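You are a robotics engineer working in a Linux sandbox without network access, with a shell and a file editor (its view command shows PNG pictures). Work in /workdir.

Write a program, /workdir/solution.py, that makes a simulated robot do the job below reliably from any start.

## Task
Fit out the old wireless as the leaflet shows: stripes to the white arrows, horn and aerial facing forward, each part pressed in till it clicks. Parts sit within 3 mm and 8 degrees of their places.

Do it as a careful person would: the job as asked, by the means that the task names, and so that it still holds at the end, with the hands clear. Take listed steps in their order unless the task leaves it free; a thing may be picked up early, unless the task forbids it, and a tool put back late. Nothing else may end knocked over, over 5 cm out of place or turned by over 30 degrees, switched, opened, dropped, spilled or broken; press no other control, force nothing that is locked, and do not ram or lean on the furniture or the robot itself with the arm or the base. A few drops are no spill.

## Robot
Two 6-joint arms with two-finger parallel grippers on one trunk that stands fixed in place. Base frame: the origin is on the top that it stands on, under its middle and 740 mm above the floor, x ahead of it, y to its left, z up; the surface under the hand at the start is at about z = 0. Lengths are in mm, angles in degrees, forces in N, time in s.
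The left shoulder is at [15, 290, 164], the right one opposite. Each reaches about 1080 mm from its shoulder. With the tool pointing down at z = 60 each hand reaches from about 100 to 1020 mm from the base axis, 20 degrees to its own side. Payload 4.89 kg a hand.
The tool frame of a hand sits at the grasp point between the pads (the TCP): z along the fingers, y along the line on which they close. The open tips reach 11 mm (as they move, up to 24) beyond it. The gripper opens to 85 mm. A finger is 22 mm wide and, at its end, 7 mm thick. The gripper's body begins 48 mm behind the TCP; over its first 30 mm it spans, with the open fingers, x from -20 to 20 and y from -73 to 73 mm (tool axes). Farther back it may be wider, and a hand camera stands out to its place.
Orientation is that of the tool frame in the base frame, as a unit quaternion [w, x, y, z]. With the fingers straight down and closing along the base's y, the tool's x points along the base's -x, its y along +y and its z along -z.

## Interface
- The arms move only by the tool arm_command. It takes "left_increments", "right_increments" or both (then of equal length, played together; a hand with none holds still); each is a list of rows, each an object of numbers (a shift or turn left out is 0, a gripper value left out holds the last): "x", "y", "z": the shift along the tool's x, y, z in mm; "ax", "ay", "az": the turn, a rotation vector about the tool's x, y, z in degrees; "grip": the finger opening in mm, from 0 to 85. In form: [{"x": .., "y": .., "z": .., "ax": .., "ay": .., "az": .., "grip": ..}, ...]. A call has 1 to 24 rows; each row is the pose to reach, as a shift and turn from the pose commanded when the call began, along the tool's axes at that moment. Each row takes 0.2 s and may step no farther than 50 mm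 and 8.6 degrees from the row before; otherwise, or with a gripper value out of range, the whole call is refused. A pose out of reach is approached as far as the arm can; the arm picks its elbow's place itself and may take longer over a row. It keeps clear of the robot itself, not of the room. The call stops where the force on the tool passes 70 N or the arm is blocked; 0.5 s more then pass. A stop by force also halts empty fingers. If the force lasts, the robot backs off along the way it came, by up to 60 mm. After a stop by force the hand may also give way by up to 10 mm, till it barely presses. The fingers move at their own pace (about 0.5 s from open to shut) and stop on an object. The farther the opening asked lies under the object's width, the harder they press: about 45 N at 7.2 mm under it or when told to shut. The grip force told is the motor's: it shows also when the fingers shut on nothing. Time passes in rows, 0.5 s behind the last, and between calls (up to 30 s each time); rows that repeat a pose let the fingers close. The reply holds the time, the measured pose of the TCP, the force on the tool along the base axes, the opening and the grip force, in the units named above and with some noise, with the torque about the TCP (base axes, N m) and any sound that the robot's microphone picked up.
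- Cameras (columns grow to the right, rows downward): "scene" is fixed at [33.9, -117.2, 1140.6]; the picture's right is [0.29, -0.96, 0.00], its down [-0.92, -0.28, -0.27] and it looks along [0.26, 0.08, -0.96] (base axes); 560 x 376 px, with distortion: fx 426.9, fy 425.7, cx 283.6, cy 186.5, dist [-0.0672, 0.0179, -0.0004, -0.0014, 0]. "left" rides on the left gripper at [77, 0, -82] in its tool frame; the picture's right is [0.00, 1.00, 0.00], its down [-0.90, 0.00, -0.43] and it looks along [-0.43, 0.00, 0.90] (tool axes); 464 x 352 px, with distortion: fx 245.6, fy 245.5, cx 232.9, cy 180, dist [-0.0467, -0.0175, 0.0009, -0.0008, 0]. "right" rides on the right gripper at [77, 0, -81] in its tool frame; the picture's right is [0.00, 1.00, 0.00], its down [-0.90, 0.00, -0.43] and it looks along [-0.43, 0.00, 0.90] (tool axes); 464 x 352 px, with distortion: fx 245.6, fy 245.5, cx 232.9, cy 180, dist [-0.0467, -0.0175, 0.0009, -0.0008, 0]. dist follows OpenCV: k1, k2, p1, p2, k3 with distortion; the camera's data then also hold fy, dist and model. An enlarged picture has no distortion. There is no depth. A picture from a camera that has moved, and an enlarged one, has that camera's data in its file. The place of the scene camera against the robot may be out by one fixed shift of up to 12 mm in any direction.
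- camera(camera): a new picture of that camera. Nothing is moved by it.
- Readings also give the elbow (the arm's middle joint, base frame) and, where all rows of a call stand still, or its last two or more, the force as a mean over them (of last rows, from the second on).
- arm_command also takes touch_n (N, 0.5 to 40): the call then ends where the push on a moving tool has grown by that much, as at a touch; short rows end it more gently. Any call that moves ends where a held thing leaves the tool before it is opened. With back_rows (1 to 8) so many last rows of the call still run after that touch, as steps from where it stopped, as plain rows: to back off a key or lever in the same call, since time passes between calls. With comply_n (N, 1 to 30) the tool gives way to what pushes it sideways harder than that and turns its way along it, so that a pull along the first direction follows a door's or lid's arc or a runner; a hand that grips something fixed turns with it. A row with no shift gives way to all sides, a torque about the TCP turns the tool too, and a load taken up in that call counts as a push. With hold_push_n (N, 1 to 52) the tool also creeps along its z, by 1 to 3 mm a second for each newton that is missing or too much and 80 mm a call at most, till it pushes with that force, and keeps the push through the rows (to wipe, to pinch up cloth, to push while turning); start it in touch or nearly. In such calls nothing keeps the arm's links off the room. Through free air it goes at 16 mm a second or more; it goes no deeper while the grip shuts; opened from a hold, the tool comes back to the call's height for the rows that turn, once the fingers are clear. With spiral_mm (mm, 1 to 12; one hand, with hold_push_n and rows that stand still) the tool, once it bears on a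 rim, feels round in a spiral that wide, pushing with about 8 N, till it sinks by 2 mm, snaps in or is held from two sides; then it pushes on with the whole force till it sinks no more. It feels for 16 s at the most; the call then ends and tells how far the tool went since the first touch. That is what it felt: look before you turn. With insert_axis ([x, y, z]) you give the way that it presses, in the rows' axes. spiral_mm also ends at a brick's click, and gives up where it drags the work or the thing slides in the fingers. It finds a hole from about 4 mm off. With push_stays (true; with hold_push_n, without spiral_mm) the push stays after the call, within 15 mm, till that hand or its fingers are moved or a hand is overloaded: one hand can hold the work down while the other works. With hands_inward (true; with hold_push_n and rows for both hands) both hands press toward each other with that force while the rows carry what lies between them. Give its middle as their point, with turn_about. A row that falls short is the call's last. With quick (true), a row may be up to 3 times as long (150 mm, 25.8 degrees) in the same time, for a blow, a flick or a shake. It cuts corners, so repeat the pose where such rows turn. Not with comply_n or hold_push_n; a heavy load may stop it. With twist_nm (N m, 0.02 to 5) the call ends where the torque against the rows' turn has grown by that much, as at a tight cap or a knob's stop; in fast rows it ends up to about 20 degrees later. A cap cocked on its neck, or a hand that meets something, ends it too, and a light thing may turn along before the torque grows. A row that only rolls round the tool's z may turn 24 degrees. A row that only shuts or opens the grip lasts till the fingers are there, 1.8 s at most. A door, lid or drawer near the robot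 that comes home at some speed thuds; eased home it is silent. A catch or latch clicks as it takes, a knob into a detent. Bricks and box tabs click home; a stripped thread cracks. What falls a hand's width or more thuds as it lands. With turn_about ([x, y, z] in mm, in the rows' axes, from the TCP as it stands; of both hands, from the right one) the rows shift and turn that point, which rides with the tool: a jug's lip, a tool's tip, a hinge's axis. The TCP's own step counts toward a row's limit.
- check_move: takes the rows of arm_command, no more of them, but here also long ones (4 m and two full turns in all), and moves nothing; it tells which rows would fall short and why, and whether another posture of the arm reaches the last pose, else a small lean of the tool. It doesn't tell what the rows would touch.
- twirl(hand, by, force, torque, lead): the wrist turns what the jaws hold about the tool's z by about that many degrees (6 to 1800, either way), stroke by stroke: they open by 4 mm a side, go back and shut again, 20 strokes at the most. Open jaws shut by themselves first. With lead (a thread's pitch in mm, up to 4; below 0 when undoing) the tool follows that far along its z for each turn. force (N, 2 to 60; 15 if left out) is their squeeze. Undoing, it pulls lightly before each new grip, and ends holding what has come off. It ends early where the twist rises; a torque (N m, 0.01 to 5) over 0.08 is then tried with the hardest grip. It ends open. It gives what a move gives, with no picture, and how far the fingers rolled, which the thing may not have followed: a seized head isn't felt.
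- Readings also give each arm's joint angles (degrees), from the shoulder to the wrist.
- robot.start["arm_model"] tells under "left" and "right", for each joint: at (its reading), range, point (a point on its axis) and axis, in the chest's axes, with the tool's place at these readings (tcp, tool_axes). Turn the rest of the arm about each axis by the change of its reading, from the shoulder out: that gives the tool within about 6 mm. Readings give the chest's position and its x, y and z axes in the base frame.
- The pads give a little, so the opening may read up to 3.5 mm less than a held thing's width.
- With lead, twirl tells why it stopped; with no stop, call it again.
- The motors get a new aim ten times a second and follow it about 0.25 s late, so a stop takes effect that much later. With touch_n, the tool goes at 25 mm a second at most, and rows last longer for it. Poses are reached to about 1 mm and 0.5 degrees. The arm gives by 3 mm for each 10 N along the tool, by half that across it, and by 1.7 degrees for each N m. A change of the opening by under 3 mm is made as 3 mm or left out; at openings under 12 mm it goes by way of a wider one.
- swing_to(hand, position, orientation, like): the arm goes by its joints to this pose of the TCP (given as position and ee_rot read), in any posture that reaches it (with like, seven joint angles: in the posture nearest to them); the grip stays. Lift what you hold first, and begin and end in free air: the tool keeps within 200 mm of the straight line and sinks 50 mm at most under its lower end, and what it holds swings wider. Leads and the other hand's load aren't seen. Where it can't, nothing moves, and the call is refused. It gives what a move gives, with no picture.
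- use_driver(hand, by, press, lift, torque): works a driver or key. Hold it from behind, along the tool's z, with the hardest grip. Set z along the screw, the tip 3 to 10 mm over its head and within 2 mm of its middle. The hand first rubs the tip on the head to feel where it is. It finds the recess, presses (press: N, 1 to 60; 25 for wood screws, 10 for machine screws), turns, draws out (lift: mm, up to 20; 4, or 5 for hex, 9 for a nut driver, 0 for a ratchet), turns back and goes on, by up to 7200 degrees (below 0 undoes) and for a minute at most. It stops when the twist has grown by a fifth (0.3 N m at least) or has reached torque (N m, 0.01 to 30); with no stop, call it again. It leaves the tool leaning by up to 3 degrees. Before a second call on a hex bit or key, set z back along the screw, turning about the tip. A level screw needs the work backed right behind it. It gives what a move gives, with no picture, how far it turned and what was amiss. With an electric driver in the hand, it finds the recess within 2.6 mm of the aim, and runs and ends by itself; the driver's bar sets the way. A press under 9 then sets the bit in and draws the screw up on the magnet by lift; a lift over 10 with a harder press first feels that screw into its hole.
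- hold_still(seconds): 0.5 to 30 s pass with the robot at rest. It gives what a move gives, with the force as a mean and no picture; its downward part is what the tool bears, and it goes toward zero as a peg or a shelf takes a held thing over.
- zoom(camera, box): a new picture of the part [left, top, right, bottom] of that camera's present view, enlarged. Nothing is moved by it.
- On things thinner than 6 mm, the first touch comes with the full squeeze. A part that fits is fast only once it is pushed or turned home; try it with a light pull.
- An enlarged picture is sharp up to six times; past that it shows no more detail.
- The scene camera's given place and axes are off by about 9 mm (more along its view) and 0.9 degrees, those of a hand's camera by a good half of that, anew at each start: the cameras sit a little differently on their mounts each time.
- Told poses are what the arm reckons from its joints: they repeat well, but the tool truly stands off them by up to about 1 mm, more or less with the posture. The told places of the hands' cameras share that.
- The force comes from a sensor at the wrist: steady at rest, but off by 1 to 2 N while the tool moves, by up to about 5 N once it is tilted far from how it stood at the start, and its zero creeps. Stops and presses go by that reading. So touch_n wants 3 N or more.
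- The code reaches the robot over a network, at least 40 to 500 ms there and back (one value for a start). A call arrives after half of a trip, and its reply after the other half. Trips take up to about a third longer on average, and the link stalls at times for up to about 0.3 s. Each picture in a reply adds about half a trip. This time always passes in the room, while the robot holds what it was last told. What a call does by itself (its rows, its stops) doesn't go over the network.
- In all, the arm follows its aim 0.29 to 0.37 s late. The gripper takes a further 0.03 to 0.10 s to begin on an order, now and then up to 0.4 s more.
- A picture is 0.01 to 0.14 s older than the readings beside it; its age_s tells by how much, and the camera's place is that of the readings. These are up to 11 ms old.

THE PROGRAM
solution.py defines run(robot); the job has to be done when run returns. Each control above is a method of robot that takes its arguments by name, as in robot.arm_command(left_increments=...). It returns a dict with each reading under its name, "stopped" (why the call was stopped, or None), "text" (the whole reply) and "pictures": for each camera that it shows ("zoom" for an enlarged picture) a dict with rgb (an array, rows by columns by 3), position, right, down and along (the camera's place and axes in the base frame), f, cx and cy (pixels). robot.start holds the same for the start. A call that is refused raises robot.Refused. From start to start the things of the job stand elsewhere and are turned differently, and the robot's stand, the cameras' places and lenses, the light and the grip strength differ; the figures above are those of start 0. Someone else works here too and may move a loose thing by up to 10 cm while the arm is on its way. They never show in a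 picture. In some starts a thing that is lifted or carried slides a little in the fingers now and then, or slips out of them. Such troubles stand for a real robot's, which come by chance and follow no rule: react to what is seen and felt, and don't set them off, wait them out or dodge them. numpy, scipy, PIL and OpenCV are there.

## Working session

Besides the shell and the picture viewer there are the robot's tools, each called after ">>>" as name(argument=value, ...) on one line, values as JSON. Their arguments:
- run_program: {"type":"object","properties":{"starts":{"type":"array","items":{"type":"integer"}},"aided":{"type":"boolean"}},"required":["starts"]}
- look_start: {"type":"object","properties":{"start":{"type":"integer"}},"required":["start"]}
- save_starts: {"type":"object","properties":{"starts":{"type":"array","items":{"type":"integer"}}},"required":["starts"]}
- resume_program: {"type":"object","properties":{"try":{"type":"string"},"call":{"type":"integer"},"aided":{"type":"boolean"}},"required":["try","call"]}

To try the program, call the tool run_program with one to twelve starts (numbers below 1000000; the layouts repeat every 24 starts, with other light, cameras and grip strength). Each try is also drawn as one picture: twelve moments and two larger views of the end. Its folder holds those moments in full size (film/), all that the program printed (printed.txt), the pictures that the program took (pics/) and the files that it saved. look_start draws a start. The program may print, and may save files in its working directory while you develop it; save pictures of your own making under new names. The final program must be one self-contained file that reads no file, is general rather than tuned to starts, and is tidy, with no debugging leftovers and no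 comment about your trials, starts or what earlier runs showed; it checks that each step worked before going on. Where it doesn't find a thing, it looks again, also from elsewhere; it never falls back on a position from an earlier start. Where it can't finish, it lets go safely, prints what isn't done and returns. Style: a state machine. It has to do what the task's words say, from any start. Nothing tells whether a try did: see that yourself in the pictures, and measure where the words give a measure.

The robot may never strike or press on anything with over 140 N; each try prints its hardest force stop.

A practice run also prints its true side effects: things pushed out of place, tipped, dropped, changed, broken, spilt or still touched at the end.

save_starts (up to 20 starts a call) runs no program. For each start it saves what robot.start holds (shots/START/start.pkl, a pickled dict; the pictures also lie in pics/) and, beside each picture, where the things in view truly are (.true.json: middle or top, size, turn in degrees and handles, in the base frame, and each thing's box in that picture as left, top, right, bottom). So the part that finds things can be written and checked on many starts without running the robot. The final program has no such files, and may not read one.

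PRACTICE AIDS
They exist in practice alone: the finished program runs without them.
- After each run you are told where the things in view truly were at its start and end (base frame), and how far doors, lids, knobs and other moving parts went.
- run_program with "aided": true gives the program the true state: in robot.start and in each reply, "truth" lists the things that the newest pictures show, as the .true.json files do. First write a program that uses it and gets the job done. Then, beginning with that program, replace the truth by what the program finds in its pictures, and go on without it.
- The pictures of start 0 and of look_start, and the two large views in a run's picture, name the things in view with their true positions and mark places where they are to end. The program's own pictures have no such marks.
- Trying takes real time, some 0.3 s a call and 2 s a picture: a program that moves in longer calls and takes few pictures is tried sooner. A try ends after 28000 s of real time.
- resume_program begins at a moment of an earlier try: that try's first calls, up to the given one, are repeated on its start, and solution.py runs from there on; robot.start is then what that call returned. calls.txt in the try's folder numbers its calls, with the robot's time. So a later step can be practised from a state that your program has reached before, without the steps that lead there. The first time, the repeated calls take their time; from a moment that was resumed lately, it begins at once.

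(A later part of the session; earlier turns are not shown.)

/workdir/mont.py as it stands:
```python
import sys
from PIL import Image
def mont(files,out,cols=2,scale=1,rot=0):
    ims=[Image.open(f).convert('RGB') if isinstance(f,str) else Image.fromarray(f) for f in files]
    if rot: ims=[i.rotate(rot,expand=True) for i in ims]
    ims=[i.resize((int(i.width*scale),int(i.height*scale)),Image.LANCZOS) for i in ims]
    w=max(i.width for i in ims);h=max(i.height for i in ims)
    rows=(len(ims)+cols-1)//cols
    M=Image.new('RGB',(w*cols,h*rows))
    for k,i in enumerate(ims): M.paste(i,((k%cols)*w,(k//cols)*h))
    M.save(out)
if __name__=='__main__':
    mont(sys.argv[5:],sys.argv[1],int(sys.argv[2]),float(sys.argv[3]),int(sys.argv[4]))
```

```bash
cd /workdir && cat src/h_world.py src/i_rig.py src/l_sight.py
```

```text
# ---------------------------------------------------------------- what stands where, and ways between

TRAVEL_GAP = 18.0
TRAVEL_FLOOR = 160.0
LINK_FLOOR = 95.0
JOINT_MM = np.array([7.0, 8.0, 6.5, 4.5, 4.5, 1.6])
MAST = np.array([(-0.25 * (z - 100), 0, z, 24) for z in range(100, 900, 30)]
                + [(x, 0, 80, 36) for x in range(-100, 71, 28)] + [(0, 0, 25, 55)], float)


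class Hand:
    """One arm as last read, with its camera's mount and the part it holds (at pose hold in the tool frame)."""

    def __init__(self, name, start):
        self.name, self.arm, self.mount = name, Arm(name, start), np.eye(4)
        self.gains = np.ones(3, np.float32)
        self.other = self.load = self.site = self.hold = None

    def read(self, reply):
        w, x, y, z = reply[self.name + "_ee_rot"]
        self.tool = pose(Rotation.from_quat([x, y, z, w]).as_matrix(), reply[self.name + "_position"])
        self.q = np.delete(np.array(reply[self.name + "_joint angles"], float), 2)
        self.width = float(np.clip(reply[self.name + "_width"], 0, 85))
        self.squeeze = reply[self.name + "_finger_force"]
        self.force = np.array(reply[self.name + "_wrist_force"], float)

    def end_balls(self):
        """The gripper and its load as balls in the tool frame."""
        balls = hand_balls(self.width)
        if self.load:
            balls = np.concatenate([balls, place_balls(self.hold[None], self.load.balls)[0]])
        return balls

    def balls(self, q=None, ends=None):
        q = self.q if q is None else q
        ends = place_balls(self.arm.tools(q), self.end_balls() if ends is None else ends)
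        return np.concatenate([ends, *self.arm.link_balls(q), self.arm.column()[None]], 1)[0]


class World:
    def __init__(self, things):
        self.things = things
        self.dice = np.random.default_rng(0)

    def standing(self, skip=()):
        """The shapes and places of the things that hide what lies behind them."""
        return [(t.shape, t.place) for t in self.things if t.place is not None and t.opaque and t not in skip]

    def room(self, balls, skip=()):
        """The least gap from each of a stack of ball sets to the table and the things on it."""
        least = (balls[..., 2] - balls[..., 3]).min(1)
        low, high = (balls[..., :3] - balls[..., 3:]).min(1), (balls[..., :3] + balls[..., 3:]).max(1)
        for shape, place in ((t.shape, t.place) for t in self.things if t.place is not None and t not in skip):
            corners = apply(place, shape.corners)
            near = ((low < corners.max(0) + 30) & (high > corners.min(0) - 30)).all(1)
            if near.any():
                least[near] = np.minimum(least[near], shape.gap(place, balls[near]))
        return np.minimum(least, 30.0)

    def arm_room(self, hand, q, ends, others):
        """The least gap that the links keep from everything, and the gripper from the robot, less a reserve."""
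        upper, fore, wrist = hand.arm.link_balls(q)
        ends = place_balls(hand.arm.tools(q), ends)
        fixed = np.concatenate([MAST, others])[None]
        own = np.concatenate([upper, np.broadcast_to(hand.arm.column(), (len(upper), 4, 4))], 1)
        return np.min([self.room(np.concatenate([fore, wrist], 1)) - 6, 5 * self.room(upper[:, :4]),
                       (wrist[..., 2] - wrist[..., 3]).min(1) - LINK_FLOOR,
                       ball_gap(np.concatenate([upper, fore, wrist, ends], 1), fixed) - 6,
                       ball_gap(np.concatenate([wrist[:, 2:], ends], 1), own) - 6,
                       ball_gap(ends, fore) + 4], 0)

    def clearance(self, hand, q, others, ends=None):
        q, ends = np.atleast_2d(q), hand.end_balls() if ends is None else ends
        return np.minimum(self.room(place_balls(hand.arm.tools(q), ends)), self.arm_room(hand, q, ends, others))

    def route(self, hand, goal):
        """Joint vectors that lead from where the hand is to the goal in free air, or None."""
        arm, others, ends = hand.arm, hand.other.balls(), np.array([hand.q, goal])
        tips = arm.tools(ends)
        tight = np.minimum(self.clearance(hand, ends, others) - 1.5, TRAVEL_GAP)

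        def free(q):
            tools = arm.tools(q)
            away = np.array([np.add(*(np.array(gap(tools, tip)) * [[1], [1.5]])) for tip in tips])
            need = np.minimum((tight[:, None] + 0.2 * away).min(0), TRAVEL_GAP)
            at = tools[:, :3, 3]
            high = at[:, 2] > np.minimum((tips[:, 2, 3:] + 0.25 * away).min(0) - 4, TRAVEL_FLOOR)
            inside = ((at > (60, -720, 0)) & (at < (760, 720, 700))).all(1) | (away.min(0) < 120)
            return (self.clearance(hand, q, others) >= need) & high & inside

        def passable(a, b):
            return free(np.linspace(a, b, int(np.abs(b - a) @ JOINT_MM / 22) + 3)).all()

        if passable(*ends):
            return [goal]
        lifted = [shift(z=up) @ tip @ shift(z=-back) for tip in tips for up, back in ((50, 0), (0, 50), (110, 0), (60, 60), (190, 0))]
        q, ok = arm.joints(np.array(lifted))
        nodes = np.concatenate([ends, q[ok]])
        for spread in (0.4, 0.8, 1.3):
            share = self.dice.random((120, 1))
            q = ends[0] * (1 - share) + ends[1] * share + self.dice.normal(0, spread, (120, 6)) * (25, 18, 25, 25, 20, 40) - (0, 6, 8, 8, 0, 0)
            q = q[arm.allows(q)]
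            nodes = np.concatenate([nodes, q[free(q)][:22]])
            cost = np.linalg.norm((nodes[:, None] - nodes) * JOINT_MM, axis=-1) + 120
            checked = set()
            while len(checked) < 260:
                before = dijkstra(cost, indices=0, return_predecessors=True)[1]
                if before[1] < 0:
                    break
                path = [1]
                while path[0]:
                    path.insert(0, before[path[0]])
                for i, j in zip(path, path[1:]):
                    if (i, j) not in checked:
                        checked.add((i, j))
                        if not passable(nodes[i], nodes[j]):
                            cost[i, j] = cost[j, i] = 0
                            break
                else:
                    return list(nodes[path[1:]])
        return None


# ---------------------------------------------------------------- driving the robot

DOWN = pose(np.diag([-1.0, 1.0, -1.0]))
OUTLOOKS = slant(np.r_[0, np.tile(np.arange(0, 360, 30), 4)], np.r_[0, np.repeat((18, 34, 50, 66), 12)])
ATTITUDES = np.array([turn(Z, yaw) @ DOWN @ turn(Y, pitch) for yaw in range(0, 360, 20) for pitch in (25, 0, -20, -40)])


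class Setback(Exception):
    """A step did not work as it should."""


class Rig:
    """The robot's calls, in terms of poses and views."""

    def __init__(self, robot, world):
        self.robot, self.world, self.clicks = robot, world, 0
        self.hands = [Hand(name, robot.start) for name in ("left", "right")]
        self.hands[0].other, self.hands[1].other = self.hands[::-1]
        self.read(robot.start)

    def read(self, reply):
        for hand in self.hands:
            hand.read(reply)
        self.clicks += sum("snap" in line for line in reply.get("text", "").splitlines() if line.startswith("heard"))
        return reply

    def command(self, hand, rows, **options):
        return self.read(self.robot.arm_command(**{hand.name + "_increments": rows}, **options))

    def wait(self, seconds=0.5):
        return self.read(self.robot.hold_still(seconds=seconds))

    def grip(self, hand, width):
        return self.command(hand, [{"grip": float(np.clip(width, 0, 85))}])

    def play(self, hand, tools, **options):
        """Runs through these tool poses and comes to rest; gives the reason for a stop, if any."""
        base = hand.tool
        for first in range(0, len(tools), 24):
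            steps = inv(base) @ np.array(tools[first:first + 24])
            numbers = np.c_[steps[:, :3, 3], Rotation.from_matrix(steps[:, :3, :3]).as_rotvec(degrees=True)]
            reply = self.command(hand, [dict(zip(("x", "y", "z", "ax", "ay", "az"), map(float, row))) for row in numbers], **options)
            if reply["stopped"]:
                return reply["stopped"]
            base = base @ steps[-1]
        for _ in range(6):
            before = hand.tool
            if max(gap(before, base)) < 1.2:
                break
            self.wait()
            if max(gap(before, hand.tool)) < 0.4:
                break
        return None

    def glide(self, hand, goal, step=20.0, **options):
        """Moves in a straight line, by step mm a row at most."""
        far, wide = gap(hand.tool, goal)
        count = int(max(far / step, wide / min(step / 2, 7))) + 1
        return self.play(hand, [blend(hand.tool, goal, (k + 1) / count) for k in range(count)] + [goal], **options)

    def follow(self, hand, path):
        """Moves along joint-space legs, easing into each corner."""
        tools, begin = [], hand.q
        error = hand.tool @ inv(hand.arm.tools(begin)[0])
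        for end in path:
            line = np.linspace(begin, end, 60)
            poses = error @ hand.arm.tools(line)
            far, wide = gap(poses[1:], poses[:-1])
            effort = np.r_[0, np.cumsum(np.max([far / 36, wide / 7.5, np.abs(end - begin).max() / 59 / 9 + 0 * far], 0) + 1e-6)]
            marks = np.r_[np.linspace(0, effort[-1], int(effort[-1]) + 2)[1:]]
            marks = np.r_[marks[:-1], marks[-1] - 0.3 * marks[0], marks[-1], marks[-1]]
            tools += list(error @ hand.arm.tools(begin + np.interp(marks, effort, np.linspace(0, 1, 60))[:, None] * (end - begin)))
            begin = end
        return self.play(hand, tools)

    def rest_postures(self, hand):
        q = np.array([(j1, j2, j4, j2 + j4, 90, np.clip(hand.q[5], -120, 120)) for j1 in (-85, -50, -20, 10, 35) for j2, j4 in ((-30, 90), (-15, 50))])
        return q[self.world.clearance(hand, q, hand.other.arm.column()) > 8]

    def make_way(self, hand, postures):
        """Sends the other arm to rest if it is near any of these postures of the hand and holds nothing."""
        mine = np.concatenate([hand.balls(q) for q in postures])[None]
        if not hand.other.load and ball_gap(mine, hand.other.balls()[None])[0] < 32:
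            self.send_to_rest(hand.other, mine)

    def send_to_rest(self, hand, keep_from):
        rests = self.rest_postures(hand)
        gaps = np.array([min(ball_gap(keep_from, hand.balls(q)[None])[0], 60) for q in rests])
        for k in np.argsort(np.abs(rests - hand.q) @ JOINT_MM - 60 * gaps)[:4]:
            path = self.world.route(hand, rests[k])
            if path:
                return self.follow(hand, path)
        return None

    def travel(self, hand, goal, then=()):
        """Brings the tool to the goal through free air; then lists the tool poses that it will go on to."""
        q, ok = hand.arm.joints(np.array([goal, *then]))
        if not ok[0]:
            raise Setback("a pose is out of reach")
        self.make_way(hand, q)
        for attempt in range(3):
            if np.less(gap(hand.tool, goal), (4, 2)).all():
                return
            path = self.world.route(hand, q[0]) if self.world.clearance(hand, q[0], hand.other.balls())[0] > -1 else None
            if path:
                stop = self.follow(hand, path)
                self.check_load(hand)
                if stop:
                    self.glide(hand, shift(z=15) @ hand.tool, 6, touch_n=20)
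                    raise Setback("something is in the arm's way")
            elif attempt == 0 and not hand.other.load:
                self.send_to_rest(hand.other, np.concatenate([hand.balls(p) for p in np.linspace(hand.q, q[0], 4)])[None])
        if gap(hand.tool, goal)[0] > 8:
            raise Setback("there is no free way")

    def holds(self, hand, site):
        return hand.squeeze > 8 and abs(hand.width + 1 - site.width) < 6

    def check_load(self, hand):
        if hand.load and not self.holds(hand, hand.site):
            raise Setback("it has slipped in the fingers")

    def look(self, hand, target=None, radius=0.0):
        """A picture from the hand's camera as it stands, enlarged to a ball round the target."""
        camera, box = hand.tool @ CAMERA @ hand.mount, None
        if target is not None:
            x, y, z = apply(inv(camera), target)
            half = np.clip(245.6 * radius * np.linalg.norm([x, y, z]) / max(z, 1) ** 2, 30, 176) * np.array([464 / 352, 1])
            middle = np.clip(np.array([x, y]) * 245.6 / max(z, 1) + (232, 179), half, (464, 352) - half)
            box = [float(v) for v in np.r_[middle - half, middle + half]] if half[1] < 165 else None
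        reply = self.robot.zoom(camera=hand.name, box=box) if box else self.robot.camera(camera=hand.name)
        robot = np.concatenate([h.balls(ends=hand_balls(h.width) + (0, 0, 0, 1.5)) for h in self.hands] + [MAST])
        return View(reply["pictures"]["zoom" if box else hand.name], hand, robot)

    def framed(self, hand, cameras, target, radius):
        """Which camera poses have the ball round the target in the picture and clear of the fingers."""
        local = np.einsum("nji,nj->ni", cameras[:, :3, :3], target - cameras[:, :3, 3])
        size = np.degrees(np.arcsin(np.minimum(radius / np.linalg.norm(local, axis=1), 1)))
        inside = (np.degrees(np.arctan2(np.abs(local[:, :2]), local[:, 2:])) + size[:, None] < (42, 35)).all(1)
        fingers = place_balls(inv(CAMERA)[None], hand.end_balls())[0]
        fingers = fingers[fingers[:, 2] > 35]
        apart = angle(local[:, None], fingers[:, :3]) - np.degrees(np.arcsin(fingers[:, 3] / np.linalg.norm(fingers[:, :3], axis=1)))
        return inside & (apart.min(1) > size)

    def seek_view(self, hands, target, radius, distance, worth, core=None, probes=None, blockers=()):
        """Goes to the free camera pose that is worth most for the way there, and takes a picture of the target.

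        The ball of radius core has to be in the picture, and the probe points should not be hidden."""
        target, options = np.asarray(target, float), []
        probes = target[None] if probes is None else probes
        busy = np.concatenate([MAST] + [h.balls(ends=hand_balls(h.width)) if h.load else h.arm.column() for h in self.hands])
        hidden = [np.any([behind_balls(busy, probes, eye)] + [shape.hides(place, probes, eye) for shape, place in blockers], 0).mean()
                  for eye in target + OUTLOOKS * distance]
        scales = np.repeat((1, 1.25, 1.55), len(OUTLOOKS))
        cameras = np.repeat((ATTITUDES @ CAMERA)[None], len(scales), 0)
        cameras[..., :3, 3] = (target + np.tile(OUTLOOKS, (3, 1)) * distance * scales[:, None])[:, None]
        cameras, flaws = cameras.reshape(-1, 4, 4), np.repeat(3 * np.tile(hidden, 3) + 0.6 * (scales - 1), len(ATTITUDES))
        for hand in hands:
            q, ok = hand.arm.joints(cameras @ inv(CAMERA))
            ok[ok] = self.framed(hand, cameras[ok], target, core or radius)
            value = worth(cameras[ok]) - flaws[ok] - np.abs(q[ok] - hand.q) @ JOINT_MM / 3000
            options += [(v, hand, posture, camera[:3, 3]) for v, posture, camera in zip(value, q[ok], cameras[ok])]
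        options.sort(key=lambda option: -option[0])
        for first in range(0, min(len(options), 2400), 80):
            good = []
            for hand in hands:
                mine = [option for option in options[first:first + 80] if option[1] is hand]
                postures, others = np.reshape([option[2] for option in mine], (-1, 6)), hand.other.balls()
                now, later = (self.world.clearance(hand, postures, balls) > TRAVEL_GAP + 2 for balls in (others, others if hand.other.load else hand.other.arm.column()))
                for (v, _, q, eye), free, links in zip(*(compress(items, later) for items in (mine, now, np.concatenate(hand.arm.link_balls(postures), 1)))):
                    screen = np.concatenate([links, others]) if free and not hand.other.load else links
                    good.append((v - 0.4 * (not free) - 3 * behind_balls(screen, probes, eye).mean(), hand, q))
            for _, hand, q in sorted(good, key=lambda option: -option[0])[:2]:
                try:
                    self.travel(hand, hand.arm.tools(q)[0])
                except Setback:
                    continue
                return self.look(hand, target, radius)
        raise Setback("there is no place to look from")


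# ---------------------------------------------------------------- looking at the parts

SURE, LIKELY = 0.42, 0.2
CLEAR_STRIPE = 0.5
TABLE = ((110, -580), (730, 600))
CELLS = [np.array([x, side * y, 25.0]) for side in (1, -1) for x, y in ((240, 240), (440, 220), (440, 430), (240, 430))]
FAR_CELLS = [np.array([x, y, 25.0]) for x, y in ((560, 330), (540, 60), (330, 0), (200, 0))]


def from_side(direction, target):
    """Rates camera poses by how squarely they look at a side of the target that faces in this direction."""
    return lambda cameras: 3 * unit(cameras[:, :3, 3] - target) @ direction


class Sight:
    """Finds the things on the table and follows them, in the hand too."""

    def __init__(self, rig, wireless):
        self.rig, self.world, self.set = rig, rig.world, wireless
        self.close_views, self.stripe = [], 0.0

    def free_hands(self):
        return [hand for hand in self.rig.hands if not hand.load]

    def sweep(self, cells, passes=2, distance=380):
        """Pictures of each cell of the table from above, from another side in each pass."""
        views = [[] for _ in cells]
        for first in range(0, len(cells), 4):
            for k in range(passes):
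                for cell, seen in list(zip(cells, views))[first:first + 4][::(-1) ** k]:
                    whim = slant(self.world.dice.uniform(0, 360), 8)
                    seen.append(self.rig.seek_view(self.free_hands(), cell, 150, distance, overhead(seen, cell, whim), core=100))
        return sum(views, [])

    def view_of(self, part, place, hands, worth):
        middle, radius = apply(place, part.shape.middle), part.shape.reach + 14
        blockers = [(shape, at) for shape, at in self.world.standing([part]) if shape.distance(apply(inv(at), middle)) < 220]
        probes = apply(place, part.shape.skin_at[::len(part.shape.skin_at) // 14])
        return self.rig.seek_view(hands, middle, radius, 190 + 0.6 * radius, worth, 0.7 * radius, probes, blockers)

    def study(self, part, place, count=2):
        """Looks closely at a part that should lie at this place; gives where it is and how sure that is."""
        views, others = [], self.world.standing([part])
        while len(views) < count:
            middle = apply(place, part.shape.middle)
            views.append(self.view_of(part, place, self.free_hands(), novelty(views, middle) if views else overhead([], middle)))
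        place, quality = match(part, place, views, others, (6, 3.5, 2, 1.5))
        if quality < SURE + 0.1:
            leads = search(part, views, self.world, middle[:2] - 45, middle[:2] + 45, max(middle[2] + 20, 60))[:2]
            place, quality = max([(place, quality)] + [match(part, lead, views, others, (3, 1.5)) for lead, _ in leads], key=lambda f: f[1])
        self.close_views = views
        return place, quality

    def seek_stripe(self, part, place, views, hands):
        """Adds views of a valve till its stripe is clear, and gives the place turned to it, or else to the side that can't be seen."""
        others, tried = self.world.standing([part]), []
        while True:
            place, self.stripe, seen = find_stripe(part.shape, place, views, others)
            if self.stripe > CLEAR_STRIPE and seen[0] > 0.6:
                return place
            base, normals = apply(place, (0, 0, 26)), slant(AROUND - 90, 90) @ place[:3, :3].T
            wanted = 1 / (0.4 + ndimage.uniform_filter1d(seen, 25, mode="wrap")) + 3 * (self.stripe > 0.35) * (AROUND == 0)
            wanted *= (normals[:, 2] > -0.35) * np.all([angle(normals, normal) > 40 for normal in tried], 0)
            if len(tried) == 3 or not wanted.any():
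                return place if self.stripe > CLEAR_STRIPE else place @ turn(Z, AROUND[ndimage.uniform_filter1d(seen, 45, mode="wrap").argmin()])
            tried.append(normals[wanted.argmax()])
            views.append(self.view_of(part, place, hands, from_side(unit(tried[-1] + 0.3 * Z), base)))

    def find(self, part, views, low=TABLE[0], high=TABLE[1], top=60.0):
        """Places the part by the first lead from these views that is sure or that a close look bears out."""
        tested = []
        for place, quality in search(part, views, self.world, low, high, top):
            middle = apply(place, part.shape.middle)
            if quality < 0.1 or len(tested) == 4:
                break
            if all(np.linalg.norm(middle - other) > 25 for other in tested):
                tested.append(middle)
                if quality < SURE + 0.16:
                    place, quality = self.study(part, place)
                if quality > SURE:
                    part.place = place
                    return True
        return False

    def find_near(self, part, point):
        """Searches the table and the set's top round a point."""
        cell = np.array([*np.clip(point[:2], (200, -480), (600, 480)), 30.0])
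        return self.find(part, self.sweep([cell], 3, 340), np.maximum(cell[:2] - 190, TABLE[0]), np.minimum(cell[:2] + 190, TABLE[1]), 130.0)

    def set_in(self, view):
        """Where the set seems to stand in this view, or None if too few of its marks show."""
        seen, spots = settle_set([view], self.set.place, self.world.standing([self.set]) + self.loads(), (6, 6, 0.7, 0.0005, 0.0005, 0.03), 3.5)
        return seen if len(spots[0]) >= 5 else None

    def loads(self):
        return [(hand.load.shape, hand.tool @ hand.hold) for hand in self.rig.hands if hand.load]

    def follow_set(self, view):
        """Puts the set, and the parts that are in it, where this view shows it."""
        seen = self.set_in(view)
        if seen is not None:
            self.set.place = seen
            for part in self.world.things:
                if isinstance(part, Part) and part.seat is not None:
                    part.place = seen @ part.seat
        return seen is not None

    def own_view(self, hand, part, place):
        return self.rig.look(hand, apply(place, part.shape.middle), part.shape.reach + 14)

    def side_view(self, hand, views):
        """A view of the hand's load by the other camera, from a new side, set right by the set's marks if it shows them."""
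        part, place = hand.load, hand.tool @ hand.hold
        middle = apply(place, part.shape.middle)

        def worth(cameras):
            sights = unit(cameras[:, :3, 3] - middle)
            across = np.min([np.linalg.norm(np.cross(sights, unit(view.eye - middle)), axis=1) for view in views], 0)
            return 3 * across - 1.5 * np.abs(sights @ place[:3, 2]) - 0.7 * (part.kind == "valve") * sights @ place[:3, 1]

        view = self.view_of(part, place, [hand.other], worth)
        seen = self.set_in(self.rig.look(hand.other))
        if seen is not None:
            view.correct(self.set.place @ inv(seen))
        return view

    def track(self, hand, views):
        """Measures how the load sits in the hand; gives how sure that is."""
        part, guess, about, others = hand.load, hand.tool @ hand.hold, hand.tool @ shift(z=12), self.world.standing()

        def refit(start):
            return match(part, start, views, others, (5, 3, 2, 1.5), sway=(4, 0.8, 4, 5, 8, 5), about=about, wobbles=[0.15 if v.hand is hand else 0.6 for v in views])

        place, quality = refit(guess)
        if quality < SURE:
            slips = np.array([about @ shift(x, 0, z) @ turn(Y, a) @ inv(about) @ guess for x in (-10, -5, 0, 5, 10) for z in (-6, 0, 6, 12) for a in range(-60, 61, 6)])
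            for slip in slips[np.argsort(-cover(part.shape, slips, views))[:16:4]]:
                other, better = refit(slip)
                if better > quality + 0.04:
                    place, quality = other, better
        if quality > LIKELY:
            if part.kind == "valve":
                turned, self.stripe, seen = find_stripe(part.shape, place, views, others, 30)
                self.stripe *= seen[0] > 0.3
                place = turned if self.stripe > CLEAR_STRIPE else place
            hand.hold = inv(hand.tool) @ place
        return quality
```

```bash
cd /workdir && cat src/k_plan.py rec.py build.py dev.py
```

```text
# ---------------------------------------------------------------- planning grasps

DEPTHS = (5.0, 11.0, 16.0, 19.5)
HOVER = 12.0
STANDOFF = 55.0
RUNS = (8, 17, 27, 40, STANDOFF)
RELEASE = 5.0
HANDOVER_COST = 1.6


class Grasp:
    """A hand's grip on a site, with the part's pose in the tool frame.

    The hand comes or goes at this opening along way (tool frame); seat is where this grip can set the part in."""

    def __init__(self, hand, site, hold, cost=0.0, opening=None, way=-Z, seat=None):
        self.hand, self.site, self.hold, self.cost, self.way, self.seat = hand, site, hold, cost, way, seat
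        self.opening = site.width + 12 if opening is None else opening

    def tool(self, place, back=0.0):
        return place @ inv(self.hold) @ shift(*self.way * back)


def moved(tools, offsets):
    tools = tools.copy()
    tools[..., :3, 3] += offsets
    return tools


def swept(tools, ways, width, runs=RUNS):
    return np.concatenate([place_balls(moved(tools, ways * run), hand_balls(width)) for run in runs], 1)


def pinch(gaps, scale):
    """A cost that grows as a gap closes, and is endless where there is none."""
    return np.where(gaps > 0, 2.0 * np.exp(-np.maximum(gaps, 0) / scale), np.inf)


def site_grasps(part, site, up):
    """Tool poses in the part's frame at which the fingers close on the site alone, and their costs.

    Among them are those that close square to up."""
    base = frame(-site.axis, np.cross(site.axis, up + (1e-3, 2e-3, 0)), site.at) if site.round else frame(-Z, site.axis, site.at)
    rolls = np.array([turn(Z, roll) for roll in range(0, 360, 15 if site.round else 180)])
    pitches = np.array([turn(Y, pitch) for pitch in np.arange(-180, 180, 7.5)])
    tools = (base @ rolls[:, None, None] @ pitches[:, None] @ np.array([shift(z=-depth) for depth in DEPTHS])).reshape(-1, 4, 4)
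    balls = place_balls(tools, hand_balls(site.width))
    costs = site.cost + ((np.resize(DEPTHS, len(tools)) - 5) / 14) ** 3 + pinch(part.shape.gap(np.eye(4), balls[:, PAD_BALLS:]), 0.7)
    usable = np.isfinite(costs) & (part.shape.gap(np.eye(4), balls[:, :PAD_BALLS]) > -1.6)
    return tools[usable], costs[usable]


def free_ways(world, part, place, tools, width, opening, margin):
    """How the open hand best leaves the part at this place from each tool pose, and the cost of the tight spots on that way."""
    shut, wide = place_balls(tools, hand_balls(width)), place_balls(tools, hand_balls(opening))
    costs = pinch(np.minimum(world.room(shut, [part]) - 0.6, world.room(wide, [part]) - margin), 2.2)
    live = np.flatnonzero(np.isfinite(costs))
    costs[live] += 0.5 * pinch(world.room(wide[live, PAD_BALLS:], [part]) - 1.5, 4)
    ways, best = np.zeros((len(tools), 3)), np.full(len(tools), np.inf)
    for extra, way in ((0.0, -tools[live, :3, 2]), (0.05, np.tile(Z, (len(live), 1)))):
        balls = swept(tools[live], way, opening)
        cost = extra + 0.5 * pinch(world.room(balls, [part]) - margin, 2.2) + pinch(part.shape.gap(place, balls) - 0.3, 0.7)
        better = cost < best[live]
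        best[live[better]], ways[live[better]] = cost[better], way[better]
    return costs + best, ways


def arm_costs(world, hand, stations, width):
    """The cost of the arm's postures at stacks of tool poses that it passes one after the other."""
    solved = [hand.arm.joints(tools) for tools in stations]
    ok = np.all([ok & (np.abs(q - solved[0][0]).max(1, initial=0) < 45) for q, ok in solved], 0)
    costs = np.where(ok, 0.0, np.inf)
    if ok.any():
        gaps = np.min([world.arm_room(hand, q[ok], hand_balls(width)[PAD_BALLS:], hand.other.arm.column()) for q, _ in solved], 0)
        slack = np.min([np.minimum(q[ok] - hand.arm.range[:, 0], hand.arm.range[:, 1] - q[ok]).min(1) for q, _ in solved], 0)
        costs[ok] = 0.5 * pinch(gaps - 2, 10) + 0.5 * pinch(slack - 3, 8)
    return costs


def by_cost(grasps):
    return sorted((grasp for grasp in grasps if np.isfinite(grasp.cost)), key=lambda grasp: grasp.cost)


def pick_grasps(world, hands, part, place):
    """The grasps that can take the part from this place, best first."""
    found = []
    for site in part.sites:
        grasps, costs = site_grasps(part, site, place[2, :3])
        tools = place @ grasps
        costs += (angle(-tools[:, :3, 2], Z) / 70) ** 2 + 1.2 * np.abs(tools[:, 2, 1])
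        tools, costs = tools[tools[:, 2, 2] < -0.25], costs[tools[:, 2, 2] < -0.25]
        wide, narrow = (free_ways(world, part, place, tools, site.width, min(site.width + spare, 85), 0.6) for spare in (13, 6))
        tight = narrow[0] + 0.8 < wide[0]
        costs += np.where(tight, narrow[0] + 0.8, wide[0])
        live = np.isfinite(costs)
        tools, costs, ways, spares = tools[live], costs[live], np.where(tight[:, None], narrow[1], wide[1])[live], np.where(tight, 6, 13)[live]
        costs += 0.5 * pinch(world.room(swept(tools, Z, site.width, RUNS[1::2]), [part]) - 0.6, 2.2)
        for hand in hands:
            totals = costs + arm_costs(world, hand, [tools, moved(tools, STANDOFF * ways), moved(tools, STANDOFF * Z)], site.width)
            found += [Grasp(hand, site, inv(tools[k]) @ place, totals[k], min(site.width + spares[k], 85), ways[k] @ tools[k, :3, :3])
                      for k in np.argsort(totals)[:400]]
    return by_cost(found)


def seat_grasps(world, part, seats, grasps):
    """Those of the grasps that can set the part into one of the seats, with that seat and their way out, best first."""
    found, rise = [], (part.plunge + HOVER) * Z
    for hand, site in dict.fromkeys((grasp.hand, grasp.site) for grasp in grasps if grasp.site.firm):
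        group = [grasp for grasp in grasps if grasp.hand is hand and grasp.site is site]
        local = inv(np.array([grasp.hold for grasp in group]))
        base = np.array([grasp.cost for grasp in group]) + (angle(-local[:, :3, 2], Z) / 45) ** 2 + np.abs(local[:, 2, 1]) + site.toll
        if part.kind == "valve":
            base += 0.5 * (angle((local @ CAMERA)[:, :3, 3] * (1, 1, 0), -Y) > 55)
        for seat in seats:
            k = np.argsort(base)[:min((local[:, 2, 2] < 0.05).sum(), 1500 // len(seats))]
            costs = base[k] + arm_costs(world, hand, [seat @ local[k], moved(seat @ local[k], rise)], site.width)
            k, costs = k[np.isfinite(costs)], costs[np.isfinite(costs)]
            tight, ways = free_ways(world, part, seat, seat @ local[k], site.width, site.width + RELEASE, -0.6)
            k, costs, ways = (v[np.isfinite(tight)] for v in (k, costs + tight, ways))
            tools = seat @ local[k]
            costs += 0.5 * pinch(world.room(swept(tools, rise, site.width, (-0.06, 0.35, 0.7, 1.0)), [part]) - 0.3, 2.2)
            costs += 0.3 * arm_costs(world, hand, [moved(tools, STANDOFF * ways)], site.width)
            found += [Grasp(hand, site, group[i].hold, cost, site.width + RELEASE, way @ tool[:3, :3], seat) for i, cost, way, tool in zip(k, costs, ways, tools)]
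    return by_cost(found)


def taker_grasps(world, hand, part, seats, up):
    """The grasps with which this hand could set the part in, were it handed over."""
    return seat_grasps(world, part, seats, [Grasp(hand, site, hold, cost) for site in part.sites if site.firm
                                            for tools, costs in [site_grasps(part, site, up)] for hold, cost in zip(inv(tools), costs)])


def crossings(part, giver, takers):
    """Those of the takers' grasps that can come and close while the giver holds the part, and let it go; best first."""
    found, tool = [], inv(giver.hold)[None]
    holding, leaving = place_balls(tool, hand_balls(giver.site.width)), swept(tool, -tool[:, :3, 2], giver.site.width + 9, (0, *RUNS))
    for site in part.sites if part.shape.gap(np.eye(4), leaving)[0] > -0.5 else ():
        group = [taker for taker in takers if taker.site is site and angle(taker.hold[2, :3], giver.hold[2, :3]) > 55][:500]
        tools = inv(np.reshape([taker.hold for taker in group], (-1, 4, 4)))
        k = np.flatnonzero(ball_gap(place_balls(tools, hand_balls(site.width)), holding) > 2.2)[:60]
        coming = swept(tools[k], -tools[k, :3, 2], site.width + 11, (0, *RUNS))
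        gaps = np.minimum(ball_gap(coming, holding), ball_gap(place_balls(tools[k], hand_balls(site.width)), leaving) + 1)
        costs = pinch(gaps - 2.2, 2.5) + pinch(part.shape.gap(np.eye(4), coming) - 0.5, 1.0)
        found += [Grasp(group[i].hand, site, group[i].hold, group[i].cost + cost, site.width + 11, seat=group[i].seat) for i, cost in zip(k, costs)]
    return by_cost(found)


MEETINGS = np.array([shift(x, y, z) @ frame(-slant(bearing, lean), X) @ turn(Z, roll)
                     for x, y, z in ((400, 0, 230), (400, 0, 300), (450, 90, 300), (450, -90, 300), (350, 0, 380), (470, 0, 400))
                     for lean in (10, 30, 50, 70, 90) for bearing in range(0, 360, 30) for roll in range(0, 360, 30)])


def meeting(world, part, giver, taker):
    """A place in free air at which the part can pass from one grasp to the other, or None."""
    places = MEETINGS @ giver.hold
    solved = [grasp.hand.arm.joints(grasp.tool(places, back)) for back in (0, STANDOFF + 15) for grasp in (giver, taker)]
    k = np.flatnonzero(np.all([ok & (np.abs(q - solved[i % 2][0]).max(1) < 35) for i, (q, ok) in enumerate(solved)], 0))
    slack = np.min([np.minimum(q[k] - g.hand.arm.range[:, 0], g.hand.arm.range[:, 1] - q[k]).min(1, initial=99) for (q, _), g in zip(solved, 2 * (giver, taker))], 0)
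    costs = pinch(slack, 10) + places[k, 2, 3] / 300 + (np.abs(solved[0][0][k] - giver.hand.q) @ JOINT_MM) / 2500
    order = np.argsort(costs)[:160]
    k, costs, bodies = k[order], costs[order], []
    for grasp, (q, _) in zip(2 * (giver, taker), solved):
        hand, ends = grasp.hand, np.concatenate([hand_balls(grasp.site.width + 11), place_balls(grasp.hold[None], part.balls[::4])[0]])
        costs += pinch(world.clearance(hand, q[k], hand.other.arm.column(), ends) - TRAVEL_GAP + 4, 6)
        bodies.append((np.concatenate(hand.arm.link_balls(q[k]), 1), place_balls(hand.arm.tools(q[k]), hand_balls(85)[PAD_BALLS:])))
    for i, j in ((0, 1), (1, 0), (0, 3), (3, 0), (2, 1), (1, 2)):
        costs += 0.3 * pinch(ball_gap(bodies[i][0], np.concatenate(bodies[j], 1)) - 14, 15)
    return places[k[costs.argmin()]] if np.isfinite(costs).any() else None


def plan_pick(world, hands, part, place, seats, shunned=()):
    """The best grasp for taking the part so that it can be set in, by the same hand or after a handover; its cost is that of the whole."""
    picks = pick_grasps(world, hands, part, place)
    for pick in picks:
        pick.cost += sum(1.5 for tool in shunned if np.less(gap(tool, pick.tool(place)), (12, 12)).all())
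    best, cost = None, np.inf
    for direct in seat_grasps(world, part, seats, picks)[:1]:
        best, cost = next(pick for pick in picks if pick.hold is direct.hold), direct.cost
    picks, pairs = by_cost(picks), []
    for hand in hands:
        mine = [pick for pick in picks if pick.hand is hand and pick.cost + HANDOVER_COST + 0.8 < cost]
        takers = taker_grasps(world, hand.other, part, seats, place[2, :3]) if mine else []
        for site in part.sites:
            for pick in [pick for pick in mine if pick.site is site][:10]:
                pairs += [(pick.cost + taker.cost + HANDOVER_COST, pick, taker) for taker in crossings(part, pick, takers)[:1]]
    for total, pick, taker in sorted(pairs, key=lambda pair: pair[0])[:8]:
        if total < cost and meeting(world, part, Grasp(pick.hand, pick.site, pick.hold), taker) is not None:
            best, cost = pick, total
    if best:
        best.cost = cost
    return best


def plan_push(world, hands, part):
    """A push with shut fingers that brings a hemmed-in part into the open: the hand and its poses before and after, or None."""
    place, middle, options = part.place, part.middle, []
    body = place_balls(shift(z=2.5)[None] @ place, part.balls)
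    halo = np.array([(*(middle + 0.6 * (apply(place, site.at) - middle) + (site.width / 2 + 13) * slant(bearing, 90) + 6 * Z), 9)
                     for site in part.sites for bearing in range(0, 360, 30)])
    axis = heading(place[:3, 2])
    for bearing in axis + np.arange(0, 360, 180 if part.kind == "valve" else 30):
        way, runs = slant(bearing, 90), np.arange(0, 61, 6.0)
        gaps = world.room(body + np.c_[runs[:, None] * way, 0 * runs][:, None], [part])
        free = np.cumprod(gaps > min(gaps[0], 0) - 1.2).astype(bool) & (runs > 10)
        line = middle - np.arange(0, 2 * part.shape.reach)[:, None] * way
        rear = line[np.flatnonzero(part.shape.distance(apply(inv(place), line)) < 4).max(initial=0)]
        tools = np.array([frame(-slant(toward, lean), way, rear - 13 * way - 5 * Z) @ turn(Z, roll) @ shift(z=-tip_reach(0))
                          for toward, lean in [(0, 0), *((b, a) for b in bearing + np.arange(0, 360, 45) for a in (15, 30))] for roll in range(0, 360, 90)])
        coming = swept(tools, Z, 0, (0, *RUNS))
        costs = pinch(world.room(coming) - 0.5, 2.2) + (angle(-tools[:, :3, 2], Z) / 40) ** 2
        for run in runs[free][::-2]:
            ends = moved(tools, (run + 10) * way)
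            room = np.minimum(world.room(halo[:, None] + (*(run * way), 0), [part]), 6).mean()
            totals = costs + pinch(world.room(swept(tools, way, 0, np.linspace(0, run + 10, 5)), [part]) - 0.5, 2.2) - room + run / 60
            for hand in hands if np.all(np.abs(middle + run * way - (400, 0, 0))[:2] < (240, 520)) else ():
                total = totals + arm_costs(world, hand, [tools, ends, moved(tools, STANDOFF * Z)], 0)
                options.append((total.min(), hand, tools[total.argmin()], ends[total.argmin()]))
    best = min(options, key=lambda option: option[0], default=(np.inf,))
    return best[1:] if np.isfinite(best[0]) else None


def plan_carry(world, part, held, seats):
    """The best grasp for setting in a part that is held: the present one, or one of the other hand with the place to meet."""
    best, place = next(iter(seat_grasps(world, part, seats, [held])), None), None
    if not best or best.cost > HANDOVER_COST + 1.2:
        takers = crossings(part, held, taker_grasps(world, held.hand.other, part, seats, held.hold[1, :3]))
        for taker in takers[:40:4]:
            if not best or taker.cost + HANDOVER_COST < best.cost:
                place = meeting(world, part, held, taker)
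                if place is not None:
                    return taker, place
    return best, None
import pickle as _pk, time as _tm, traceback as _tb, base64 as _b64
np.set_printoptions(suppress=True,precision=1,linewidth=200)
class _Rec:
    def __init__(s,robot):
        s._r=robot; s.start=robot.start; s.Refused=robot.Refused; s._f=open('calls.pkl','wb'); s.n=globals().get('RESUME_N',0); s._put('start',{},robot.start); s.t=robot.start.get('time_s',0); s.truth=[]
    def _put(s,name,kw,r):
        r=dict(r); r['pictures']={k:dict(v,rgb=cv2.imencode('.png',v['rgb'])[1].tobytes()) for k,v in r.get('pictures',{}).items()}
        _pk.dump((name,kw,r),s._f); s._f.flush()
    def __getattr__(s,name):
        def call(**kw):
            r=getattr(s._r,name)(**kw); s.n+=1; s.t=r.get('time_s',s.t); s._put(name,kw,r); s.truth=r.get('truth') or s.truth
            st=r.get('stopped')
            if st: print(f'     [{s.n}] stop:',st.split(':',1)[-1].split(';')[0][:110].replace('the force on the tool changed by as much as was asked','touch'),[r[h+'_wrist_force'] for h in('left','right') if h+'_increments' in kw])
            for l in r['text'].split('\n'):
                if l.startswith('heard') or 'first touch' in l: print(f'     [{s.n}]',l[:200])
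            return r
        return call
_ev=open('events.pkl','wb')
def _event(name,part,views,before,after,q):
    _pk.dump(dict(name=name,n=REC.n,part=part.name,before=before,after=after,q=q,others=[(t.name,t.place) for t in FIT.world.things if t.place is not None and t is not part and t.opaque],
        views=[dict(n=v.n,place=v.place,f=v.f,centre=v.centre,robot=v.robot,hand=v.hand.name,gains=v.hand.gains) for v in views]),_ev); _ev.flush()
def _wrap(cls,name):
    def deco(f):
        old=getattr(cls,name); setattr(cls,name,lambda s,*a,**k: f(old,s,*a,**k))
    return deco
def _d(a,b,part):
    m=shift(*part.shape.middle); d=inv(a@m)@b@m; return f"d{d[:3,3]} r{Rotation.from_matrix(d[:3,:3]).as_rotvec(degrees=True)}"
def _true(part,place):
    c=apply(place,part.shape.middle); T=[t for t in REC.truth if part.kind in t['name'] and 'board' not in t['name'] and 'centre' in t]
    if not T: return ''
    t=min(T,key=lambda t:np.linalg.norm(c-t['centre'])); return f"err{c-t['centre']} tilt {angle(place[:3,2],Z):.0f}/{t['tilt']} yaw {heading(place[:3,0]):.0f}/{t['yaw']:.0f}"
@_wrap(Rig,'look')
def _(old,s,*a,**k): v=old(s,*a,**k); v.n=REC.n; return v
@_wrap(Sight,'study')
def _(old,s,part,place,*a,**k):
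    r=old(s,part,place,*a,**k); _event('study',part,s.close_views,place,*r); print(f'   [{REC.n}] study {part.name} q{r[1]:.2f} at',apply(r[0],part.shape.middle).round(),_true(part,r[0])); return r
@_wrap(Sight,'seek_stripe')
def _(old,s,part,place,views,*a,**k):
    r=old(s,part,place,views,*a,**k); _event('stripe',part,views,place,r,s.stripe); print(f'   [{REC.n}] stripe {s.stripe:.2f} views {len(views)} elev {90-angle(-r[:3,1],Z):.0f}'); return r
@_wrap(Sight,'find')
def _(old,s,part,*a,**k):
    r=old(s,part,*a,**k); print(f'   [{REC.n}] find {part.name}',part.middle.round() if r else None); return r
@_wrap(Sight,'track')
def _(old,s,hand,views,*a,**k):
    b=hand.tool@hand.hold; q=old(s,hand,views,*a,**k); p=hand.tool@hand.hold; _event('track',hand.load,views,b,p,q)
    print(f'   [{REC.n}] track {len(views)}v q{q:.2f}',f's{s.stripe:.2f}' if hand.load.kind=='valve' else '',_d(b,p,hand.load),_true(hand.load,p)); return q
@_wrap(Sight,'follow_set')
def _(old,s,view):
    b=s.set.place; r=old(s,view); d=inv(b)@s.set.place; print(f'   [{REC.n}] set',r,d[:3,3],round(heading(d[:3,0]),2)); return r
@_wrap(Fitter,'last_look')
def _(old,s,hand):
    b=s.part.place; old(s,hand); print(f'   [{REC.n}] last look',_d(b,s.part.place,s.part),_true(s.part,s.part.place))
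@_wrap(Fitter,'height')
def _(old,s,hand): r=old(s,hand); print(f'   [{REC.n}] height {r:.1f} off',(inv(s.seat())@hand.tool@hand.hold)[:2,3],'w',hand.width); return r
def _state(F):
    return dict(n=REC.n,things=[(t.place,getattr(t,'seat',None),getattr(t,'traces',None)) for t in F.world.things],hands=[(h.mount,h.gains,h.load and F.parts.index(h.load),h.load and h.load.sites.index(h.site),h.hold) for h in F.rig.hands],
        part=F.part and F.parts.index(F.part),stripe=F.sight.stripe)
def run(robot):
    global REC,FIT
    REC=_Rec(robot); t0=_tm.process_time(); F=FIT=Fitter(REC); state=F.find_set; states={}
    if 'RESUME' in globals():
        S=_pk.loads(_b64.b64decode(RESUME)); F.leaflet.shape=leaflet_shape(245); state=getattr(F,S['state']); F.sight.stripe=S['stripe']
        for t,(p,seat,tr) in zip(F.world.things,S['things']): t.place,t.seat,t.traces=p,seat,tr
        for h,(m,g,l,si,ho) in zip(F.rig.hands,S['hands']):
            h.mount,h.gains,h.hold=m,g,ho
            if l is not None: h.load=F.parts[l]; h.site=h.load.sites[si]
        F.part=None if S['part'] is None else F.parts[S['part']]
        if 'RESUME_HOOK' in globals(): state=RESUME_HOOK(F) or state
    try:
        while state:
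            nm=state.__name__; g=F.grasp; extra=''
            if nm in('choose','decide','survey','recover','inspect'): states[REC.n]=dict(_state(F),state=nm); _pk.dump(states,open('states.pkl','wb'))
            if nm in('pick','carry','hand_over'):
                T=g.tool(F.part.place if nm=='pick' else g.seat); extra=f"{g.hand.name} site {F.part.sites.index(g.site)} depth {apply(g.hold,g.site.at)[2]:.0f} cost {g.cost:.1f} lean {angle(-T[:3,2],Z):.0f} open {g.opening:.0f} w {g.hand.other.width if nm=='hand_over' else g.hand.width}"
            if nm not in('choose','decide','check','inspect','align','release'): print(f"[{REC.n} {REC.t:.0f}s] {nm.upper()} {F.part.name if F.part and nm in('examine','seek') else ''}{extra}")
            if nm=='choose' and sum(p.seat is not None for p in F.parts)>=globals().get('STOP_AFTER',99): break
            try: state=state()
            except (Setback,REC.Refused) as e:
                print('!! ',end=''); state=F.after(e,state)
    except Exception: print(_tb.format_exc()[-1500:])
    print('cpu',round(_tm.process_time()-t0,1),'sim',REC.t,'calls',REC.n,'setbacks',sum(p.setbacks for p in F.parts))
# build.py [files] [resume=runs/X:N] [NAME=value]
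import glob,sys,pickle,base64
src=''.join(open(f).read() for f in sorted(glob.glob('src/*.py')))
for extra in sys.argv[1:]:
    if extra.startswith('resume='):
        d,n=extra[7:].split(':'); S=pickle.load(open(d+'/states.pkl','rb'))[int(n)]; print('resume at',n,S['state'])
        src+=f'\nRESUME_N={n}\nRESUME={base64.b64encode(pickle.dumps(S))!r}\n'
    elif '=' in extra: src+='\n'+extra+'\n'
    else: src+='\n\n'+open(extra).read()
open('solution.py','w').write(src); compile(src,'solution.py','exec'); print(len(src.split('\n')),'lines')
import glob,pickle,sys,os,time
HERE=os.path.dirname(os.path.abspath(__file__))
for _f in sorted(glob.glob(HERE+'/src/*.py')): exec(compile(open(_f).read(),_f,'exec'))
from mont import mont
np.set_printoptions(suppress=True,precision=2,linewidth=160)
def draw(view,things,scale=2,crop=None,colour=(0,255,0),blockers=()):
    im=cv2.resize(view.rgb,None,fx=scale,fy=scale,interpolation=cv2.INTER_CUBIC); all_=[]
    for shape,place in things:
        o=outline(view,shape,place,blockers); uv=view.pixels(o[0])
        for u in (uv+.5)*scale-.5: cv2.circle(im,tuple(np.rint(u).astype(int).tolist()),1,colour,-1)
        all_.append(view.pixels(apply(place,shape.corners)))
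    if crop:
        a=np.concatenate(all_)*scale; c=(a.min(0)+a.max(0))/2; r=(a.max(0)-a.min(0)).max()*.58
        M=np.float32([[crop/2/r,0,-(c[0]-r)*crop/2/r],[0,crop/2/r,-(c[1]-r)*crop/2/r]]); im=cv2.warpAffine(im,M,(crop,crop),flags=cv2.INTER_LINEAR)
    return im
def calls(folder):
    out=[]
    with open(folder+'/calls.pkl','rb') as f:
        while True:
            try: out.append(pickle.load(f))
            except EOFError: return out
from types import SimpleNamespace as NS
def decode(p): return dict(p,rgb=cv2.imdecode(np.frombuffer(p['rgb'],np.uint8),1))
def unpack(d):
    T=d['place']; return View(dict(rgb=d['rgb'],f=d['f'],cx=d['centre'][0]+.5,cy=d['centre'][1]+.5,along=T[:3,2],down=T[:3,1],position=T[:3,3]),NS(name=d['hand'],mount=np.eye(4),gains=d['gains']),d['robot'])
def data(st):
    f=glob.glob(HERE+f'/runs/00[78]_start{st}')[0]; D=pickle.load(open(f+'/data.pkl','rb'))
    if 'gains' not in D:
        C=[(kw['camera'],decode(list(r['pictures'].values())[0])) for n,kw,r in calls(f) if n in('zoom','camera')][1:13]
        D['gains']={h:white_balance([View(p,NS(mount=np.eye(4),gains=np.ones(3,np.float32)),np.zeros((0,4))) for c,p in C if c==h][:5],D['set']) for h in('left','right')}
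        for v in D['survey']+[v for t,vs in D['close'] for v in vs]: v['gains']=D['gains'][v['hand']]
        pickle.dump(D,open(f+'/data.pkl','wb'))
    return D
```

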